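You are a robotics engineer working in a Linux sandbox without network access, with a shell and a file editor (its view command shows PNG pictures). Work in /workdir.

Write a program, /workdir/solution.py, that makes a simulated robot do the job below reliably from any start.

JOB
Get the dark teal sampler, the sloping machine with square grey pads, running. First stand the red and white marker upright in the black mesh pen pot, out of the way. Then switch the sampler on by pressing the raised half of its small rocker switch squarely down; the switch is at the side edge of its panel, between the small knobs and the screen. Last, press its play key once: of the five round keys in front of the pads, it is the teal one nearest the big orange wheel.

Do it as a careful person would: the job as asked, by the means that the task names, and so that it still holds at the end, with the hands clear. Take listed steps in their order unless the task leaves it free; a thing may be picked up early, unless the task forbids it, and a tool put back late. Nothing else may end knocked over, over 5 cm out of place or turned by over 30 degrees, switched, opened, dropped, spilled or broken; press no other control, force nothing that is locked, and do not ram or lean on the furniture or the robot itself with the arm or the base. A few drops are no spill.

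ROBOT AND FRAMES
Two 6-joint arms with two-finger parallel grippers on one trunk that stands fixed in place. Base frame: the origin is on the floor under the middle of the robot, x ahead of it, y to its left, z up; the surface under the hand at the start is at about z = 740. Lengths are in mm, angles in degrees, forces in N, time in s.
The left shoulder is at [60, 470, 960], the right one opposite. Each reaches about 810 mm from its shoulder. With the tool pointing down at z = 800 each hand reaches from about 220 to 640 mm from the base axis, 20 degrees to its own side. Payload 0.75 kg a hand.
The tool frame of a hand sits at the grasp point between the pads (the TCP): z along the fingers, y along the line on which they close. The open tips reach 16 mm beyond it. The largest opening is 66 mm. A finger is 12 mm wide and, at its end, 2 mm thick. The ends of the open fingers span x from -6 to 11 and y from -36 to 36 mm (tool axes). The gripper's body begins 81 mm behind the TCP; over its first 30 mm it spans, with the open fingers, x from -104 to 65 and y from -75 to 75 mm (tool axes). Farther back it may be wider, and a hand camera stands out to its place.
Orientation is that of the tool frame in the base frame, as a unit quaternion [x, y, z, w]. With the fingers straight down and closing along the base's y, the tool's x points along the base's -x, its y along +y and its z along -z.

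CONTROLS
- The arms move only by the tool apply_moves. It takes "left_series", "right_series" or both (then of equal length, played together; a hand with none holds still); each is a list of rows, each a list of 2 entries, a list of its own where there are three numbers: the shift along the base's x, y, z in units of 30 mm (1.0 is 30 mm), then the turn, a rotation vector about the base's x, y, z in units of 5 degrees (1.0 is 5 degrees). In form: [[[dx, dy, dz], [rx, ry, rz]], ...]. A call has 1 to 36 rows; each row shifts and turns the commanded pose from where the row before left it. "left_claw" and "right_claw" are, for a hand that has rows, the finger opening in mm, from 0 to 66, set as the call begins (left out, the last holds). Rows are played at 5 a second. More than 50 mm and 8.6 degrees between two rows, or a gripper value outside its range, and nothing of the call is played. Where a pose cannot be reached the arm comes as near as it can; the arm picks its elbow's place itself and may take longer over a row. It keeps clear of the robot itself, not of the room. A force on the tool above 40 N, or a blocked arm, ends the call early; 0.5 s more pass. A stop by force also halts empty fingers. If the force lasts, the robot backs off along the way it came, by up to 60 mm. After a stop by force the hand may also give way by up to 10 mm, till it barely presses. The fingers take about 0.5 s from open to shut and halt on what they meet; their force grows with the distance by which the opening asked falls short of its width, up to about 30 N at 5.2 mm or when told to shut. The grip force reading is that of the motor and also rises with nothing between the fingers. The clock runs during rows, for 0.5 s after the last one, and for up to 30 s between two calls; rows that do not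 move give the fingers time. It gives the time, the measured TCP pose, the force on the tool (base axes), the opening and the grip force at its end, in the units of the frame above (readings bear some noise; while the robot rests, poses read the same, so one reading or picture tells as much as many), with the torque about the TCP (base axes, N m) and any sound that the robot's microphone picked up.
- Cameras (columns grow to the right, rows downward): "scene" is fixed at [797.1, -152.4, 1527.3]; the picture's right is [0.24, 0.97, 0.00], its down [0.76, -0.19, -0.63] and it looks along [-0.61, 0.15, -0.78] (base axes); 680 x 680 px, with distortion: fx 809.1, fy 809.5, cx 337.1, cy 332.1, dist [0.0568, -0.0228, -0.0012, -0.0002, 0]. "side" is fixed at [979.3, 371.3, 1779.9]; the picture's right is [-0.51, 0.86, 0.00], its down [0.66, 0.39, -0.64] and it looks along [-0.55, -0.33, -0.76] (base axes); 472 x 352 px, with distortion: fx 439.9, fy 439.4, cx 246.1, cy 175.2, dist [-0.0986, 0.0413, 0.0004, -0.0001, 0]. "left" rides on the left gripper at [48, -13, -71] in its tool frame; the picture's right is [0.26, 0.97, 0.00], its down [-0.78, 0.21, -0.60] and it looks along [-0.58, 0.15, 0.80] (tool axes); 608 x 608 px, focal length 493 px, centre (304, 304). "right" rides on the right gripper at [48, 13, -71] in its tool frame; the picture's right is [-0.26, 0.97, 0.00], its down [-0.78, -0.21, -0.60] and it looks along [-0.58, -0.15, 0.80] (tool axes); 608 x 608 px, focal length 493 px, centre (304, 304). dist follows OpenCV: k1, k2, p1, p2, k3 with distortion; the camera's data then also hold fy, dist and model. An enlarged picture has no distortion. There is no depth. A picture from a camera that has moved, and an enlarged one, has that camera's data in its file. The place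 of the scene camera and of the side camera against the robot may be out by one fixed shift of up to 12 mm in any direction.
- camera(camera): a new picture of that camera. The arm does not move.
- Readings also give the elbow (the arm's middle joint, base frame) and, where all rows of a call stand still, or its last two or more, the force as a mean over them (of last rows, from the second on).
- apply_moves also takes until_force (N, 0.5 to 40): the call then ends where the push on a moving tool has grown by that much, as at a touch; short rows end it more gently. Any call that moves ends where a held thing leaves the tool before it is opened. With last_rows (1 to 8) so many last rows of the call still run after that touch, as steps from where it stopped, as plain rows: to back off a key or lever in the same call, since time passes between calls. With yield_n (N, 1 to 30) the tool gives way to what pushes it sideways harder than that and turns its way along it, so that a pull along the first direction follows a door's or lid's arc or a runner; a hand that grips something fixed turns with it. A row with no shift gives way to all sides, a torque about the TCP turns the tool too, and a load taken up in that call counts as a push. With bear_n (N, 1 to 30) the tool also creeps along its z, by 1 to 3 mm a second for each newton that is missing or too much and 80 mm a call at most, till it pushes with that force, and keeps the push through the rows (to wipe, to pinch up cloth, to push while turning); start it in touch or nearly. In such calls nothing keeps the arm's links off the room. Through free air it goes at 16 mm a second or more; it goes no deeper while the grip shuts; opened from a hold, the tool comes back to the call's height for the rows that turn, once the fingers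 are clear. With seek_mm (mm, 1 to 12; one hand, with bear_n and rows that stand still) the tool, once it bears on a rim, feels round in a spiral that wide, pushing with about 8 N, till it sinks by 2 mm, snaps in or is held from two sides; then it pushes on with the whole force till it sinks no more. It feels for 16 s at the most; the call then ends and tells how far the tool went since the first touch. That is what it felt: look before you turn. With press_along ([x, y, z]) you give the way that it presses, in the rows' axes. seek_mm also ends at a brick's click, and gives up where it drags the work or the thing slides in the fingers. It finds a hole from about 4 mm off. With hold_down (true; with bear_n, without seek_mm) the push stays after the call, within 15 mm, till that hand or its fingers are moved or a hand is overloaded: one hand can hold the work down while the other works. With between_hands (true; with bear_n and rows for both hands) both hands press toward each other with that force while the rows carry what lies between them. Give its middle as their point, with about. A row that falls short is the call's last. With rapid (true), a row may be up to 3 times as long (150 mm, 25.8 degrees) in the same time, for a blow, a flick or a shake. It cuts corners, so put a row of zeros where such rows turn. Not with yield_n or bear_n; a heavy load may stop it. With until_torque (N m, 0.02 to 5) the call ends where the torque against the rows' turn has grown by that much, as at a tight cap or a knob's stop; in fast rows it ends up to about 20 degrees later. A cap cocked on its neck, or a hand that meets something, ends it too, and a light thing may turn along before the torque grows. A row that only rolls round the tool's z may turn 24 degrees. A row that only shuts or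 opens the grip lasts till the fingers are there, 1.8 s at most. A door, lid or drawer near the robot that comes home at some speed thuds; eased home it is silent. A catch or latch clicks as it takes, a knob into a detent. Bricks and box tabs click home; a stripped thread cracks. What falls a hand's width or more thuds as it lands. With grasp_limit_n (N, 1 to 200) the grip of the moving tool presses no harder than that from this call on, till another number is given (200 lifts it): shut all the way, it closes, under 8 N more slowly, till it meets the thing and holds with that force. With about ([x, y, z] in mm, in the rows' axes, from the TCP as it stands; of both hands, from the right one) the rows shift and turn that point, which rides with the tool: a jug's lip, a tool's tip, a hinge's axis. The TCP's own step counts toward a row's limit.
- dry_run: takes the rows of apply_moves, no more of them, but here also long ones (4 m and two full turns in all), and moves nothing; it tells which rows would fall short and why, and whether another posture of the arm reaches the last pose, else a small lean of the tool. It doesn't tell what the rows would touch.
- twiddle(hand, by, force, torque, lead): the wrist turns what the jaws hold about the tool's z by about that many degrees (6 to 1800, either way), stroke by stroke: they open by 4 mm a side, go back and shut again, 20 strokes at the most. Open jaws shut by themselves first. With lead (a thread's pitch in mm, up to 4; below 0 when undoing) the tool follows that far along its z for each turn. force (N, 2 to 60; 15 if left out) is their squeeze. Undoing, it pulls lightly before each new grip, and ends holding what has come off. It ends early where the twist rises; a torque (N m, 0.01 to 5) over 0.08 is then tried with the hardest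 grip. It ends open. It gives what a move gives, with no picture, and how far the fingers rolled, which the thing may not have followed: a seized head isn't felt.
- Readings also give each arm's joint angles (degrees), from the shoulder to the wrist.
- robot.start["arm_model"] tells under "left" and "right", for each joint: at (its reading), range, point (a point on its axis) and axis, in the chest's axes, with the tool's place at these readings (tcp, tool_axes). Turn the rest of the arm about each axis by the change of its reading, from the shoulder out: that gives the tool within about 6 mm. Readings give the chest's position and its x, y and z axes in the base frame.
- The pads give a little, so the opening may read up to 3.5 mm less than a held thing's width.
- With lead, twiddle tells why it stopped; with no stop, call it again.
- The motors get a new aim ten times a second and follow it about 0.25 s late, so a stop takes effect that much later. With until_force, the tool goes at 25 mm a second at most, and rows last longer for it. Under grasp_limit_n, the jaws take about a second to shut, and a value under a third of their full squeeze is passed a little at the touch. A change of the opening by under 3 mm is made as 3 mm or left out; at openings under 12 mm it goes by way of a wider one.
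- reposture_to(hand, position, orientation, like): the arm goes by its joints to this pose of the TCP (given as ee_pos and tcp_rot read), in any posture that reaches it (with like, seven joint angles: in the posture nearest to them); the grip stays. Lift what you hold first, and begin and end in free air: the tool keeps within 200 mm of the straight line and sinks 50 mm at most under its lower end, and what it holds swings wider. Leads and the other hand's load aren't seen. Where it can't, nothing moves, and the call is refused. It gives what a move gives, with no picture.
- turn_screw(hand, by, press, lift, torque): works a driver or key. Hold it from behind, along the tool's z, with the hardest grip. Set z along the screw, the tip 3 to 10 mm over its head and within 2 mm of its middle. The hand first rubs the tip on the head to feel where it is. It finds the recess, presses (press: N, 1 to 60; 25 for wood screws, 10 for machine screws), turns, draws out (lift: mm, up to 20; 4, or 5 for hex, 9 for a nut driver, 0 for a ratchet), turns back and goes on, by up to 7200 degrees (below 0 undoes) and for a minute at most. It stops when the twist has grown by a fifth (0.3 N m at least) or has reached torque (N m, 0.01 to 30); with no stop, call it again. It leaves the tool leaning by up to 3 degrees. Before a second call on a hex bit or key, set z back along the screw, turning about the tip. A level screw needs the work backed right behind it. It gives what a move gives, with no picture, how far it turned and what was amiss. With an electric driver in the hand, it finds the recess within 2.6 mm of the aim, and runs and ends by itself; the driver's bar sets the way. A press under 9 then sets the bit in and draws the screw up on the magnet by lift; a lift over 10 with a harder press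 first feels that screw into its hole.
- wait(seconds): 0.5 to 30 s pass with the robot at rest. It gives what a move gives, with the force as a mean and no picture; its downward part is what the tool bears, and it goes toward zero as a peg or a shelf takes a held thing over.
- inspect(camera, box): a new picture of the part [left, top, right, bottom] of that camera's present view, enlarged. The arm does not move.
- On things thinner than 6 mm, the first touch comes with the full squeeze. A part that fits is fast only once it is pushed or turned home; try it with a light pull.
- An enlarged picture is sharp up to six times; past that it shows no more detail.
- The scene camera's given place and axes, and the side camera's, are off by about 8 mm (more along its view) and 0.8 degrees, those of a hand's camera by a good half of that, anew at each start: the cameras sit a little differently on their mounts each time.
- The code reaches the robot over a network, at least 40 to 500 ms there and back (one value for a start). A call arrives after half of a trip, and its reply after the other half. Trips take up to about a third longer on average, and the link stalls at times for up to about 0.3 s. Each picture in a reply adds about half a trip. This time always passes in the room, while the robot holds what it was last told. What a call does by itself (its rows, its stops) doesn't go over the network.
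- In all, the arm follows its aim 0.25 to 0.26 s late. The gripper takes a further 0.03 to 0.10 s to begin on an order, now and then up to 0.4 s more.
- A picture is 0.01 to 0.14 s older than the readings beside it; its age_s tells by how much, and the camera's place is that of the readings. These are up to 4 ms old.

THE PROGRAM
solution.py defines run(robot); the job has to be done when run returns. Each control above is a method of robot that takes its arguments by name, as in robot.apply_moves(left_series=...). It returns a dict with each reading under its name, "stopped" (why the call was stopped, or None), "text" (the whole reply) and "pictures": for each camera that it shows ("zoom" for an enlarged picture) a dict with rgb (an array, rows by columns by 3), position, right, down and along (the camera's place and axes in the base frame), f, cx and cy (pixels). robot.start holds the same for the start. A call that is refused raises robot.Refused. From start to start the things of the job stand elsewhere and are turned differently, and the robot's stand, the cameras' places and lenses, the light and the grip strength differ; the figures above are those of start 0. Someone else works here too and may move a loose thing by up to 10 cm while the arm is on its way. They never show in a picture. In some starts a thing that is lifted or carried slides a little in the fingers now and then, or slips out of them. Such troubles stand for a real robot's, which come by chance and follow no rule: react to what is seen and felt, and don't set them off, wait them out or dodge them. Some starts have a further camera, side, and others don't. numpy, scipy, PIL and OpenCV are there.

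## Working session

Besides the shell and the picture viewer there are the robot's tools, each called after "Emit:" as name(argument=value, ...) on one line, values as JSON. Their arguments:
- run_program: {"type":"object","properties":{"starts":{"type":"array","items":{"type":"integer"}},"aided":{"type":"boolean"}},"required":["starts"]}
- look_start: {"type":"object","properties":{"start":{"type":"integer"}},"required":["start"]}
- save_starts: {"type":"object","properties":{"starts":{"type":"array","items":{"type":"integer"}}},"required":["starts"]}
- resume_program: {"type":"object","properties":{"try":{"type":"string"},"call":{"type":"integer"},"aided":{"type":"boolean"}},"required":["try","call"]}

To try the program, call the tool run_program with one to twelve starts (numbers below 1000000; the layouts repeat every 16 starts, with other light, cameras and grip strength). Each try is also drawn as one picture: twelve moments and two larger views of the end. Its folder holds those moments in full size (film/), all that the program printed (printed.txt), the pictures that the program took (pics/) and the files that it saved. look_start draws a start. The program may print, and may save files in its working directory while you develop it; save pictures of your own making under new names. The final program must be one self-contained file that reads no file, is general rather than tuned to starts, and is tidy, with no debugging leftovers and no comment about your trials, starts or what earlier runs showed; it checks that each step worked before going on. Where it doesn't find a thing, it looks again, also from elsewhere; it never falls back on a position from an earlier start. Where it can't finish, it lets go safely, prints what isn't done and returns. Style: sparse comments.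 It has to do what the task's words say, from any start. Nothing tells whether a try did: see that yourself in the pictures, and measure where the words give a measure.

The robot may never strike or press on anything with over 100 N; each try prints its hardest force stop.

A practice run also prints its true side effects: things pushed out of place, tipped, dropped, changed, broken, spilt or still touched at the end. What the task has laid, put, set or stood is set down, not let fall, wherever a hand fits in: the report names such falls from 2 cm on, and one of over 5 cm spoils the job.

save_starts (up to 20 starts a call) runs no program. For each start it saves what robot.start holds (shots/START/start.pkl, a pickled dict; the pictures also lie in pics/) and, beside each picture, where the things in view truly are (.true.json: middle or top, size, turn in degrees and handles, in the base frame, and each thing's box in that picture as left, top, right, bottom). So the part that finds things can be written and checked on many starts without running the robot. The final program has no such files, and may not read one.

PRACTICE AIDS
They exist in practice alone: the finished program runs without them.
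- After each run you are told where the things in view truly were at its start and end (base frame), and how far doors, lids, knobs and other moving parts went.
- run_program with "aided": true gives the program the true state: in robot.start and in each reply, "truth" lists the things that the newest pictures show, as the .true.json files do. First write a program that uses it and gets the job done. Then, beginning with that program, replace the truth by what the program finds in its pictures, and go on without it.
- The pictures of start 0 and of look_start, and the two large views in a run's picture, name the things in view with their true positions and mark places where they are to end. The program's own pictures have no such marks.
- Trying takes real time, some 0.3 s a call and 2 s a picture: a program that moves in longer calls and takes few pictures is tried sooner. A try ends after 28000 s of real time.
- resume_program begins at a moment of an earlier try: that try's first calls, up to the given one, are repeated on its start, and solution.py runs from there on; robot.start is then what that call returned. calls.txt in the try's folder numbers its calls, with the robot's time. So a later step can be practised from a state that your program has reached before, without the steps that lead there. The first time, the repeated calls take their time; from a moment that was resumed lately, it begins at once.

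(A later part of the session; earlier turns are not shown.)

```bash
cd /workdir && cat build.sh && wc -l src/*.py dev/spy.py dev/paths.py && cat dev/spy.py dev/paths.py
```

```text
#!/bin/bash
# usage: build.sh [extra dev files]
cd /workdir; cat src/*.py "$@" > solution.py; python3 -m py_compile solution.py && rm -rf __pycache__; wc -l solution.py
  170 src/10_base.py
  128 src/20_panel.py
  134 src/30_things.py
  360 src/40_arm.py
  112 src/45_plans.py
  339 src/50_job.py
   89 dev/spy.py
   13 dev/paths.py
 1345 total


import pickle as _pickle, time as _time, traceback as _tb
np.set_printoptions(suppress=True, precision=1, linewidth=200)
class Spy:
    echo = False
    def __init__(s, robot):
        s._r = robot; s.start = robot.start; s.Refused = robot.Refused; s.log = []; s.clock = 0; s.last = robot.start
        s._keep('start', {}, robot.start)
    def _keep(s, name, args, d):
        e = dict(d)
        if 'pictures' in e:
            e['pictures'] = {c: dict(p, rgb=cv2.imencode('.png', np.asarray(p['rgb']))[1]) for c, p in e['pictures'].items()}
        s.log.append((name, args, e))
        if 'clock' in d: s.clock = d['clock']
        if 'left_ee_pos' in d: s.last = d
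        if 'truth' in d: s.truth = d['truth']
    def __getattr__(s, name):
        f = getattr(s._r, name)
        def g(**args):
            d = f(**args); s._keep(name, args, d)
            if name == 'apply_moves':
                extra = [l for l in d['text'].split('\n') if not l.startswith(('left', 'right', 'chest', 'clock', 'stops so far'))]
                if extra: say('reply', [x[:130] for x in extra])
            return d
        return g
    def save(s): _pickle.dump(s.log, open('log.pkl', 'wb'))
SPY = None
NOTES = []
def say(*a):
    NOTES.append(' '.join(str(x) for x in ('#%d' % len(SPY.log), 't=%.0f' % SPY.clock) + a))
    if getattr(SPY, 'echo', False): print(NOTES[-1])
def wrap(cls, name, after):
    f = getattr(cls, name)
    def g(self, *a, **k):
        r = f(self, *a, **k); after(self, r, *a, **k); return r
    setattr(cls, name, g)
def _refit(j, r):
    for a in j.arms:
        if a.sightings:
            m = a.misfits(a.errors, j.desk.origin, j.desk.yaw); n = 6 * len(a.sightings)
            say('fit', a.side, len(a.sightings), 'dq', a.errors[:6] / DEG, 'mnt', a.errors[6:9] / DEG, a.errors[9:], 'org', j.desk.origin, '%.1f' % (j.desk.yaw / DEG),
                'res', np.abs(m[-n:]).reshape(-1, 6).max(1), 'fing %.2f' % (np.sqrt((m[12:-n] ** 2).mean()) if a.finger_marks else -1))
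wrap(Job, 'refit', _refit)
wrap(Job, 'sight_panel', lambda j, r, a, v: say('sightings', a.side, len(a.sightings)))
wrap(Arm, 'mark_fingers', lambda a, r, v: say('fingers', a.side, a.finger_marks and len(a.finger_marks[0])))
wrap(Arm, 'line', lambda a, r, p, R, *x, **k: say('line', a.side[0], p, 'miss', a.pose()[0] - p, rotvec(a.pose()[1] @ R.T) / DEG, 'F', SPY.last[a.side + '_force'], 'op', a.opening, 'el %.0f' % (a.posture[2] / DEG)))
wrap(Arm, 'travel', lambda a, r, q, *x, **k: say('travel', a.side[0], q / DEG, 'at', a.pose()[0], 'miss', a.pose()[0] - a.pose(q)[0], 'band', (a.lag[:, 1] / DEG * 10).round(), 'bias', (a.lag[:, 0] / DEG * 10).round()))
wrap(Arm, 'anchor', lambda a, r: say('anchor', a.side, a.anchored, 'aim-read', (a.aim - a.read) / DEG * 10))
def wrapf(name, after):
    f = globals()[name]
    def g(*a, **k):
        r = f(*a, **k); after(r, *a, **k); return r
    globals()[name] = g
def tr():
    T = {t['name']: t for t in getattr(SPY, 'truth', []) if 'centre' in t}
    return ' '.join('%s %s/%d' % (n[0], np.array(T[n]['centre']).round(), T[n]['yaw']) for n in ('marker pen', 'pen pot') if n in T)
def _look(a, v):
    SPY.log[-1][2]['snap'] = dict(pos=v.position, axes=v.axes, pose=a.pose(), table=a.desk.table, pot=a.desk.pot, load=a.load, opening=a.opening, side=a.side, origin=a.desk.origin, yaw=a.desk.yaw)
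wrap(Arm, 'look', _look)
wrapf('press_plan', lambda r, a, p, s: say('press plan', a.side, '%.0f' % r[0], r[1] is not None and (r[1][:, 2] @ a.desk.axes * 100).round(), r[2]))
wrapf('pick_plan', lambda r, a, e: say('pick plan', a.side, '%.0f' % r[0], r[1], r[1] is not None and 'held %s lean %.0f' % (((e - r[1]) @ r[2]).ravel().round(), np.arcsin(r[2][2, 1]) / DEG)))
wrapf('fit_marker', lambda r, v, e, b: say('MARK', '%.2f' % r[1], r[0].mean(0), 'ax', (unit(r[0][1] - r[0][0]) * 100).round(), 'moved', np.linalg.norm(r[0] - e, axis=1), tr()))
wrapf('find_marker', lambda r, v, t: say('find_marker', r is not None and r.mean(0), tr()))
wrapf('find_pot', lambda r, *a: say('find_pot', r[0], '%.2f' % r[1], tr()))
wrapf('stands_in_pot', lambda r, *a: say('STANDS', r, tr()))
wrap(Job, 'measure_hold', lambda j, r, a, v: say('HOLD', r.ravel().round(), a.opening))
wrapf('screen_glow', lambda r, *a: say('GLOW %.2f' % r))
wrap(Job, 'pot_stays', lambda j, r, a, v: say('POTSTAYS', r))
wrap(Job, 'lay_down', lambda j, r, a: (say('LAID'), print('laid down')))
wrap(Job, 'press', lambda j, r, w, p, s, d: (say('CLICKS', r.side, d, r.clicks), print('press', r.side[0], d, 'clicks', r.clicks)))
Lost.__init__ = lambda s: (say('LOST', _tb.extract_stack()[-2].name), print('lost in', _tb.extract_stack()[-2].name))[0]
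def _fol(a, r, path, free=True):
    if r: print('stop:', r[:70], 'elbow %.0f' % (a.posture[2] / DEG))
    SPY.log[-1][2]['arm'] = dict(side=a.side, aim=a.aim.copy(), read=a.read.copy(), sense=a.sense.copy(), stopped=r, free=free)
wrap(Arm, 'follow', _fol)
_run = run
def run(robot):
    global SPY
    SPY = robot if isinstance(robot, Spy) else Spy(robot)
    t0 = _time.process_time()
    try:
        _run(SPY)
    except Exception:
        print(_tb.format_exc()); say(_tb.format_exc())
    finally:
        print('calls', len(SPY.log), 'pics', sum(n in ('camera', 'inspect') for n, a, e in SPY.log), 'cpu %.0f' % (_time.process_time() - t0))
        if not getattr(SPY, 'echo', False):
            SPY.save(); open('notes.txt', 'w').write('\n'.join(NOTES) + '\n')


_hover = Job.hover
STATE = dict(n=0)
def hover(self, arm):
    STATE['n'] += 1
    if STATE['n'] == 1:
        print('TEST lay down'); return None
    if STATE['n'] == 2:
        a = self.robot.start['left_ee_pos'][0] * 37
        self.desk.pot = self.desk.pot + 60 * heading(np.float64(a)); print('TEST pot shifted', 60 * heading(np.float64(a)))
    return _hover(self, arm)
Job.hover = hover
```

```bash
cd /workdir && cat src/10_base.py src/20_panel.py
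```

```text
"""Stand the marker in the pen pot, switch the sampler on and press its play key.

Lengths are in mm and angles in radians. Each arm calibrates its joints and its camera on
the sampler's panel and on its own fingertips, and then works from what that camera sees.
"""
from contextlib import suppress
from itertools import chain, product

import cv2
import numpy as np
from scipy.optimize import least_squares, minimize
from scipy.spatial import cKDTree
from scipy.spatial.transform import Rotation

DEG = np.pi / 180
UP = np.array([0.0, 0.0, 1.0])
TABLE_GUESS, REACH = 740.0, 680.0

MARKER_LENGTH, MARKER_RADIUS = 135.0, 9.0
# Red tail, white barrel and red cap, each as places along the marker with their radii
MARKER_PARTS = [((-67.5, 8.2), (-59.5, 8.2)), ((-59.5, 8.2), (21.5, 8.2)), ((21.5, 8.5), (62, 8.9), (67.5, 7))]
POT_RADIUS, POT_HEIGHT, POT_FLOOR = 40.0, 98.0, 4.0
GLASS_RADIUS, GLASS_HEIGHT = 45.0, 120.0

# Panel frame: origin on the panel under the switch, x to the screen, z out of the panel.
PANEL_SLOPE, PANEL_HEIGHT = 5.75 * DEG, 78.0
ROCKER = np.array([6.0, 0.0, 8.0])
PLAY_KEY = np.array([-140.0, -170.0, 5.4])
SCREEN = np.array([(x, y, 0.95 * (x - 33)) for x in range(48, 74, 4) for y in range(-240, -59, 10)])
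SCREEN_SIGHT = np.array([0.0, -150.0, 15.0])
# Ways to press, as cost, forward tilt and sideways lean. A key bounces least under a fingertip's corner.
ROCKER_STYLES = [(0.6 * np.hypot(*way), *way) for way in product(range(0, 46, 4), range(-24, 25, 6))]
KEY_STYLES = [(0, 25, 21), (8, 15, 25), (11, -15, 25), (18, 35, 15)]
# Keys, pads, knobs and wheel: x, y, half width, corner radius, foot z, top z
CONTROLS = np.array(
    [(x, y, r, r, 0.4, 3.3) for x, r in ((-141, 5.8), (-115, 5.6)) for y in (-59, -81, -103, -125)]
    + [(5, y, 5.6, 5.6, 0.5, 3.4) for y in (-72, -98, -124)]
    + [(-140, -170 - 40 * i, 8.75, 8.75, 0.3, 5.35) for i in range(5)]
    + [(x, -170 - 40 * i, 16.45, 8.7, 0.3, 6.0) for x in (0, -45, -90) for i in range(5)]
    + [(x, y, 6.65, 6.65, 20.8, 20.8) for x, y in ((-60, 0), (-60, -37), (-10, -37))]
    + [(-123, -17, 15.55, 15.55, 16.9, 16.9)], float)
CONTROL_CENTRES = np.c_[CONTROLS[:, :2], CONTROLS[:, 4:6].mean(1)]
PADS = CONTROL_CENTRES[CONTROLS[:, 2] > CONTROLS[:, 3]]
LANDMARKS = CONTROLS[:, 1] > -150  # the pads repeat, so only these tell one row from the next
PANEL_MIDDLE = np.array([-80.0, -110.0, 0.0])
# Solids as lowest corner, highest corner and rise along x: the body, its knobs and sliders,
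# the screen, the hull of the side cheek, and all that stands behind.
SAMPLER_SOLIDS = [((-198, -380, -99), (110, 35, 6), 0), ((-150, -135, 0), (-48, 12, 22), 0),
                  ((-50, -135, 0), (2, -25, 22), 0), ((30, -380, -99), (110, 35, -22), 0.95),
                  ((-195, 19, -99), (110, 35, 39), 0.18), ((105, -999, -99), (999, 120, 330), 0)]

# The robot: the edge of its stand (base frame) and its hand (tool frame; finger y from the pad).
STAND_FRONT, STAND_TOP = 180.0, 833.0
HAND_BOXES = [[(-20, -75, -100), (20, 75, -76)], [(-38, -22, -135), (20, 22, -100)],
              [(-112, -25, -140), (-62, 25, -92)], [(40, -28, -92), (68, 28, -65)],
              [(-32, -32, -235), (32, 32, -135)]]
HAND = np.array([p for low, high in HAND_BOXES
                 for p in product(*(np.linspace(a, b, 2 + (b - a) // 30) for a, b in zip(low, high)))])
FINGER_SECTIONS = np.array([list(product(*section)) for section in (
    [(-1.5, 8.1), (0, 2.2), (15.4,)], [(-9, 13.7), (2, 10.8), (-4,)], [(-27, 27), (7, 22), (-50,)])])
CARRIAGE = np.array([(x, y, z) for x, z in ((-45, -72), (20, -65)) for y in (13, 22)])
FINGER_TIP = FINGER_SECTIONS[0]
FINGER_SHANK = np.linspace(FINGER_SECTIONS[1], FINGER_SECTIONS[2], 8).reshape(-1, 3)
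FINGER_HULL = np.r_[FINGER_TIP, FINGER_SHANK, CARRIAGE]
FINGER_EDGES = np.array([[(8.15, 2.65, 15.35), (12.15, 10.77, -4)], [(8.15, 0, 15.35), (-1.45, -0.1, 15.3)],
                         [(-1.45, -0.1, 15.3), (-12.35, 2.96, -14)]])
WIDE, AJAR = 66.0, 42.0
NO_POINTS = np.zeros((0, 3))
STILL = [[0, 0, 0], [0, 0, 0]]


class Unfinished(Exception):
    """A step that cannot be completed."""


class Lost(Exception):
    """The marker is not where it was: moved on the desk, or slipped from the fingers."""


def unit(v):
    v = np.asarray(v, float)
    return v / np.linalg.norm(v, axis=-1, keepdims=True)


def rot(vector):
    return cv2.Rodrigues(np.asarray(vector, float))[0]


def rotvec(matrix):
    return Rotation.from_matrix(matrix).as_rotvec()


def heading(angle):
    return np.stack([np.cos(angle), np.sin(angle), np.zeros_like(angle, dtype=float)], -1)


def frame(z, x):
    """Axes with the given z, and x as near to the given one as it can be."""
    z = unit(z)
    x = unit(x - z * (x @ z))
    return np.c_[x, np.cross(z, x), z]


def panel_axes(yaw):
    return rot(yaw * UP) @ rot([0, -PANEL_SLOPE, 0])


def sample(image, uv):
    """Bilinear values of an image at pixel places of any shape; NaN outside it."""
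    flat = np.nan_to_num(uv.reshape(-1, 2), nan=-9).clip(-9, 9999).astype(np.float32)
    rows = np.resize(flat, (len(flat) // 1024 + 1, 1024, 2))
    values = cv2.remap(image, rows, None, cv2.INTER_LINEAR, borderValue=(np.nan,) * 4)
    return values.reshape(-1, *image.shape[2:])[:len(flat)].reshape(uv.shape[:-1] + image.shape[2:])


class View:
    """A picture with its camera's place and lens."""

    def __init__(self, picture):
        self.rgb = np.asarray(picture["rgb"])[..., :3].astype(np.float32)
        self.position = np.array(picture["position"], float)
        self.axes = Rotation.from_matrix(np.c_[picture["right"], picture["down"], picture["along"]]).as_matrix()
        self.f = picture["f"]
        self.lens = np.array([[self.f, 0, picture["cx"]], [0, picture.get("fy", self.f), picture["cy"]], [0, 0, 1]])
        self.dist = np.array(picture.get("dist", np.zeros(5)), float)
        self.colour = cv2.GaussianBlur(self.rgb, (0, 0), 1.0)
        self.tone = np.log(self.colour @ np.float32([0.25, 0.5, 0.25]) + 8)
        self.hidden = np.zeros(self.tone.shape, np.uint8)

    def pixels(self, local):
        with np.errstate(all="ignore"):
            n = local[..., :2] / local[..., 2:]
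            r2 = (n ** 2).sum(-1, keepdims=True)
            n = np.where((local[..., 2:] > 1) & (r2 < 1.5), n * (1 + self.dist[0] * r2 + self.dist[1] * r2 ** 2), np.nan)
        return n * np.diag(self.lens)[:2] + self.lens[:2, 2]

    def project(self, points):
        return self.pixels((points - self.position) @ self.axes)

    def at(self, image, points):
        return sample(image, self.project(points))

    def fill(self, image, points, value):
        """Paint the outline of a convex solid into an image."""
        uv = self.project(points)
        uv = uv[np.isfinite(uv[:, 0])].clip(-3000, 3000)
        if len(uv):
            cv2.fillConvexPoly(image, cv2.convexHull((16 * uv).astype(np.int32)), value, shift=4)

    def hide(self, solids):
        mask = np.zeros_like(self.hidden)
        for points in solids:
            self.fill(mask, points, 1)
        self.hidden |= cv2.dilate(mask, np.ones((15, 15), np.uint8))

    def shown(self):
        return np.where(self.hidden, np.float32(np.nan), self.tone)

    def rays(self, uv):
        n = cv2.undistortPoints(np.array(uv, float).reshape(-1, 1, 2), self.lens, self.dist)[:, 0]
        return unit(np.c_[n, np.ones(len(n))] @ self.axes.T)

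    def red(self, least=0.27):
        """Redness from 0 to 1. Glare leaves a red thing only pink, and wood is too yellow to count."""
        r, g, b = self.colour.transpose(2, 0, 1) + 6
        return np.clip(0.5 + ((r - g - np.maximum(g - b, (b - g) / 2)) / r - least) / 0.16, 0, 1)

    def yellow(self):
        r, g, b = self.colour.transpose(2, 0, 1) + 4
        return ((g > 1.7 * b) & (r < 1.4 * g) & (r > 0.9 * g) & (g > 50)).astype(np.float32)


# ---------------------------------------------------------------- the sampler's panel

def bright_blobs(view):
    """Column, row and radius of each bright, convex patch that holds over several thresholds."""
    tone = cv2.GaussianBlur(view.tone, (0, 0), 0.8)
    found = []
    for level in np.arange(np.percentile(tone, 5), tone.max(), 0.07):
        for line in cv2.findContours((tone > level).astype(np.uint8), cv2.RETR_LIST, cv2.CHAIN_APPROX_NONE)[0]:
            if not 12 <= len(line) <= 700 or cv2.contourArea(line, True) > -14:
                continue
            m = cv2.moments(line)
            area = m["m00"]
            ellipse = 4 * np.pi * np.sqrt(max(m["mu20"] * m["mu02"] - m["mu11"] ** 2, 0)) / area
            whole = line.min() > 0 and (line[:, 0].max(0) < np.array(tone.shape[::-1]) - 1).all()
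            if whole and area > 0.9 * ellipse and area > 0.88 * cv2.contourArea(cv2.convexHull(line)):
                found.append((m["m10"] / area, m["m01"] / area, np.sqrt(area / np.pi) + 0.5))
    found, blobs = np.array(found).reshape(-1, 3), []
    while len(found):
        same = (np.hypot(*(found - found[-1])[:, :2].T) < 0.6 * found[:, 2]) & (found[:, 2] < 2.2 * found[-1, 2] + 2)
        if same.sum() >= 3:
            blobs.append(np.median(found[same], 0))
        found = found[~same]
    return np.array(blobs).reshape(-1, 3)


def panel_guesses(view, blobs, height):
    """Rough poses of the panel from pairs of blobs, with the controls that each one explains."""
    rays = view.rays(blobs[:, :2])
    steep = np.maximum(-rays[:, 2], 0.05)
    reach = (view.position[2] - height) / steep
    seen = (view.position + rays * reach[:, None]) @ [1, 1j, 0]
    radius = blobs[:, 2] * reach / view.f * (rays @ view.axes[:, 2]) ** 1.5 / np.sqrt(steep)
    size = CONTROLS[:, 2] * np.where(CONTROLS[:, 3] < CONTROLS[:, 2], 1.19, 1.08)
    alike = (np.abs(np.log(radius[:, None] / size)) < 0.33) & (steep[:, None] > 0.2)
    known = CONTROLS[:, :2] @ [1, 1j]
    i, j = np.nonzero(np.triu(np.abs(np.abs(seen[:, None] - seen) - 70) < 40))
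    a, b = np.nonzero(np.abs(np.abs(known[:, None] - known) - 65) < 35)
    scale = (seen[j] - seen[i])[:, None] / (known[b] - known[a])
    m, n = np.nonzero(alike[i][:, a] & alike[j][:, b] & (np.abs(np.log(np.abs(scale))) < 0.2))
    scale, middle, place = scale[m, n], (known[a] + known[b])[n] / 2, (seen[i] + seen[j])[m] / 2
    origin = place - scale * middle
    expected = scale[:, None] * known + origin[:, None]
    gap, nearest = cKDTree(np.c_[seen.real, seen.imag]).query(np.stack([expected.real, expected.imag], -1))
    slack = 5 + 0.07 * np.abs(known - middle[:, None])
    votes = alike[nearest, np.arange(len(known))] * np.clip(1 - (gap / slack) ** 2, 0, 1)
    order = np.argsort(-votes.sum(1))
    for _ in range(25):
        if not len(order):
            return
        h = order[0]
        order = order[(np.abs(origin[order] - origin[h]) > 15) | (np.abs(scale[order] - scale[h]) > 0.15)]
        turn = view.axes.T @ panel_axes(np.angle(scale[h]))
        spot = ([place[h].real, place[h].imag, height] - view.position) @ view.axes / abs(scale[h])
        yield turn, spot - turn @ [middle[h].real, middle[h].imag, 3], votes[h] > 0.2, nearest[h], alike


def match_panel(view, height):
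    """The pose of the panel in the camera's axes that puts the most controls on blobs."""
    blobs = bright_blobs(view)
    if len(blobs) < 8:
        return None
    tree, best, most = cKDTree(blobs[:, :2]), None, 7
    for guess, shift, used, nearest, alike in panel_guesses(view, blobs, height):
        turn = guess
        for slack in (7, 5, 4, 3, 2.2):
            if used.sum() < 5:
                break
            _, spin, shift = cv2.solvePnP(CONTROL_CENTRES[used], blobs[nearest[used], :2].copy(), view.lens, view.dist,
                                          rotvec(turn).reshape(3, 1), shift.reshape(3, 1).copy(), True)
            turn, shift = rot(spin), shift.ravel()
            local = CONTROL_CENTRES @ turn.T + shift
            gap, nearest = tree.query(np.nan_to_num(view.pixels(local), nan=-1e4))
            used = (gap * np.abs(local[:, 2]) / view.f < slack) & alike[nearest, np.arange(len(local))]
        if used.sum() > most and used[LANDMARKS].sum() > 4 and np.linalg.norm(rotvec(turn @ guess.T)) < 0.3:
            best, most = (turn, shift), used.sum()
    return best


def edge_steps(image, uv, normal, reach):
    """Offset and height of the steepest fall in brightness along each normal, within reach."""
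    along = np.linspace(-1, 1, 41) * np.reshape(reach, (-1, 1)) + np.zeros((len(uv), 1))
    across = normal[:, None, ::-1] * [1.5, -1.5]
    fall = np.nan_to_num(sum(
        sign * sample(image, uv[:, None] + (along - 1.2 * sign)[..., None] * normal[:, None] + k * across)
        for sign in (1, -1) for k in (-1, 0, 1)) / 3)
    rows, peak = np.arange(len(uv)), fall[:, 1:-1].argmax(1) + 1
    before, top, after = (fall[rows, peak + k] for k in (-1, 0, 1))
    between = np.clip(0.5 * (before - after) / np.minimum(before - 2 * top + after, -1e-6), -1, 1)
    return along[rows, peak] + between * reach / 20, np.where((top >= before) & (top >= after), top, 0)


def fit_panel(view, turn, shift):
    """The pose fitted to the outlines of the controls, and the middle of those that were seen."""
    ring = heading(np.arange(24) * np.pi / 12 + 0.13)
    half, corner, foot, top = CONTROLS[:, 2:6].T[..., None]
    points = CONTROL_CENTRES[:, None] + (half - corner)[..., None] * np.sign(ring) + corner[..., None] * ring
    points[..., 2] = np.where(((-turn.T @ shift - points) * ring).sum(-1) > 0, foot, top)
    points, tangents = points.reshape(-1, 3), np.tile(np.cross(UP, ring), (len(CONTROLS), 1))
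    for reach in (2.5, 1.8, 1.2, 1.2):
        local = points @ turn.T + shift
        uv = view.pixels(local)
        normal = unit(view.pixels(local + 0.1 * tangents @ turn.T) - uv)[:, ::-1] * [-1, 1]
        span = np.clip(reach * view.f / np.maximum(local[:, 2], 1), 2.5, 30)
        offset, height = edge_steps(view.tone, uv, normal, span)
        good = height.reshape(len(CONTROLS), -1) > 0.12
        seen = good.mean(1) > 0.45
        if seen.sum() < 8:
            return None
        good = (good & seen[:, None]).ravel()
        edge, normal, span = (uv + offset[:, None] * normal)[good], normal[good], span[good]
        for _ in range(4):
            local = points[good] @ turn.T + shift
            misfit = ((view.pixels(local) - edge) * normal).sum(1)
            slope = np.c_[normal, -(normal * local[:, :2]).sum(1) / local[:, 2]] * view.f / local[:, 2:]
            slope = np.c_[np.cross(local, slope), slope]
            weighted = slope.T / (1 + (misfit / (0.3 * span)) ** 2)
            step = np.nan_to_num(-np.linalg.solve(weighted @ slope + 1e-6 * np.eye(6), weighted @ misfit))
            turn, shift = rot(step[:3]) @ turn, rot(step[:3]) @ shift + step[3:]
    if not np.median(np.abs(misfit) / span) < 0.2:
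        return None
    return turn, shift, CONTROL_CENTRES[seen].mean(0)


def find_panel(view, table):
    pose = match_panel(view, table + PANEL_HEIGHT - 6)
    return pose and fit_panel(view, *pose)
```

```bash
cd /workdir && cat src/30_things.py
```

```text
# ---------------------------------------------------------------- loose things

def table_grid(step, z):
    x, y = np.meshgrid(np.arange(130, 760, step), np.arange(-650, 650, step), indexing="ij")
    return np.stack([x, y, np.full(x.shape, z)], -1).astype(float)


def patches(view, mask, z, step, least):
    """The mask's connected patches as points on a level plane, of at least that area."""
    grid = table_grid(step, z)
    flat = (view.at(mask, grid) > 0.5).astype(np.uint8)
    flat = cv2.morphologyEx(flat, cv2.MORPH_CLOSE, np.ones((4, 4), np.uint8), anchor=(1, 1))
    count, labels, stats, _ = cv2.connectedComponentsWithStats(flat)
    return [grid[labels == i] for i in range(1, count) if stats[i, 4] * step ** 2 >= least]


def find_marker(view, table):
    """Tail end and cap end of the marker where it lies whole in view, else None."""
    reds = [p for p in patches(view, view.red(), table + MARKER_RADIUS, 1.5, 50) if len(p) < 1100]
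    best, best_misfit = None, np.inf
    for cap, tail in product(reds, reds):
        apart = cap.mean(0) - tail.mean(0)
        if len(cap) < max(1.3 * len(tail), 180) or not 85 < np.linalg.norm(apart) < 128:
            continue
        axis = unit(apart)
        across = np.cross(UP, axis)
        top, collar = np.percentile(cap @ axis, (99, 1))
        bottom = np.percentile(tail @ axis, 2)
        centre = cap.mean(0) + axis * ((top + bottom) / 2 - cap.mean(0) @ axis)
        barrel = view.at(view.colour, centre + np.arange(-45, 10, 4)[:, None] * axis)
        lid = view.at(view.colour, cap)
        white = np.nan_to_num(barrel[:, 1] / np.nanmedian(lid[:, 1])) > 1.7
        misfit = max(abs(top - bottom - MARKER_LENGTH) / 20, abs(top - collar - 48) / 16,
                     abs(np.std(cap @ across) - 5.5) / 4)
        if white.mean() > 0.7 and misfit < min(1, best_misfit):
            best, best_misfit = centre + np.outer([-0.5, 0.5], MARKER_LENGTH * axis), misfit
    return best


def marker_parts(ends):
    """Points on the outlines of the tail, the barrel and the cap of a marker with these ends."""
    axis = unit(ends[1] - ends[0])
    ring = heading(np.arange(20) * np.pi / 10) @ frame(axis, np.eye(3)[np.abs(axis).argmin()]).T
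    return [np.concatenate([ends.mean(0) + s * axis + r * ring for s, r in part]) for part in MARKER_PARTS]


def draw_marker(view, ends, tail, cap):
    """An image with these values where the red parts of a marker with these ends would show."""
    image = np.zeros_like(view.tone)
    far_to_near = 1 if (view.position - ends.mean(0)) @ (ends[1] - ends[0]) > 0 else -1
    for points, value in list(zip(marker_parts(ends), (tail, 0, cap)))[::far_to_near]:
        view.fill(image, points, float(value))
    return image


def fit_marker(view, ends, backed, others=()):
    """The ends fitted to the picture, hardly moving in the backed direction, and the match from -1 to 1.

    Tail and cap count alike, however small one of them shows. Other first guesses may be given.
    """
    axis = unit(ends[1] - ends[0])
    ways = np.array([axis, unit(np.cross(backed, axis)), backed])
    moves = np.array([np.outer(share, ways[i]).ravel() for share, i in
                      (((1, 1), 0), ((1, 0), 1), ((0, 1), 1), ((1, 0), 2), ((0, 1), 2))])
    spread = np.array([6, 6, 6, 1.5, 1.5])
    evidence = np.maximum(2 * view.red(0.21) - 1, np.float32(0.7) * view.hidden - 1)
    weights = [0.5 / max(draw_marker(view, ends, *part).sum(), 300) for part in np.eye(2)]

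    def moved(x):
        new = ends + (x @ moves).reshape(2, 3)
        return new.mean(0) + np.outer([-0.5, 0.5], MARKER_LENGTH * unit(new[1] - new[0]))

    def match(x):
        return np.vdot(draw_marker(view, moved(x), *weights), evidence)

    def cost(x):
        return 0.03 * np.log1p((x / spread) ** 2).sum() - match(x)

    x = min(((guess - ends).ravel() @ np.linalg.pinv(moves) for guess in (ends, *others)), key=cost)
    for size in (0.6, 0.25):
        simplex = x + size * np.r_[np.zeros((1, 5)), np.diag(spread)]
        x = minimize(cost, x, method="Nelder-Mead", options=dict(initial_simplex=simplex, xatol=0.2, fatol=0.002)).x
    return moved(x), match(x)


def find_glasses(view, table):
    """Places of all yellow patches that could be a glass of juice."""
    return [patch.mean(0) for patch in patches(view, view.yellow(), table + 45, 3, 2500) if len(patch) < 1600]


def pot_score(view, places):
    """How much a dark rim over a dark base, with see-through mesh between, shows at each place."""
    def share(contrast, low, high):
        seen = np.isfinite(contrast).sum(1).clip(16)
        return (np.nansum(contrast.clip(low, high), 1) / seen / high).clip(0)

    tone, ring = view.shown(), heading(np.arange(28) * np.pi / 14)
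    inner, wire, outer = (view.at(tone, places[:, None] + (POT_HEIGHT - 1.5) * UP + r * ring) for r in (33, 38.5, 44))
    base, around = (view.at(tone, places[:, None] + 3 * UP + r * ring) for r in (27, 44))
    edge, mesh = share(outer - wire, -0.3, 0.4), share(np.minimum(inner, outer) - wire, 0, 0.25)
    return np.cbrt(edge * mesh * share(around - base, -0.3, 0.5))


def find_pot(view, table, near=0 * UP, within=REACH):
    """Foot of the pot's axis and the score of that place."""
    places = table_grid(4, table).reshape(-1, 3)
    places = places[np.linalg.norm((places - near)[:, :2], axis=1) < within]
    places = places[view.at(view.tone, places) < np.percentile(view.tone, 85) - 0.3]
    if not len(places):
        return None, 0.0
    rough = places[np.argsort(-pot_score(view, places))[:40]]
    fine = np.array([(x, y, 0) for x, y in product(range(-3, 4), repeat=2)])
    places = (rough[:, None] + fine).reshape(-1, 3)
    score = pot_score(view, places)
    return places[score.argmax()], float(score.max())


def stands_in_pot(views, pot):
    """Whether all views agree on a red end at the marker's height over the pot."""
    spots = pot + np.array([(x, y, 0) for x, y in product(range(-60, 61, 2), repeat=2) if np.hypot(x, y) < 60])
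    reds = [view.red() for view in views]
    areas = [4 * np.all([view.at(red, spots + height * UP) > 0.5 for view, red in zip(views, reds)], 0).sum()
             for height in POT_FLOOR + MARKER_LENGTH - np.arange(3, 20, 4)]
    return max(areas) > 90


def screen_glow(view, desk):
    """How much brighter the sampler's screen is than its grey pads; 0 where either is out of sight."""
    screen, pads = (view.at(view.shown(), desk.on_panel(points)) for points in (SCREEN, PADS))
    if min(np.isfinite(screen).mean(), np.isfinite(pads).mean()) < 0.3:
        return 0.0
    return np.nanmedian(screen) - np.nanmedian(pads)
```

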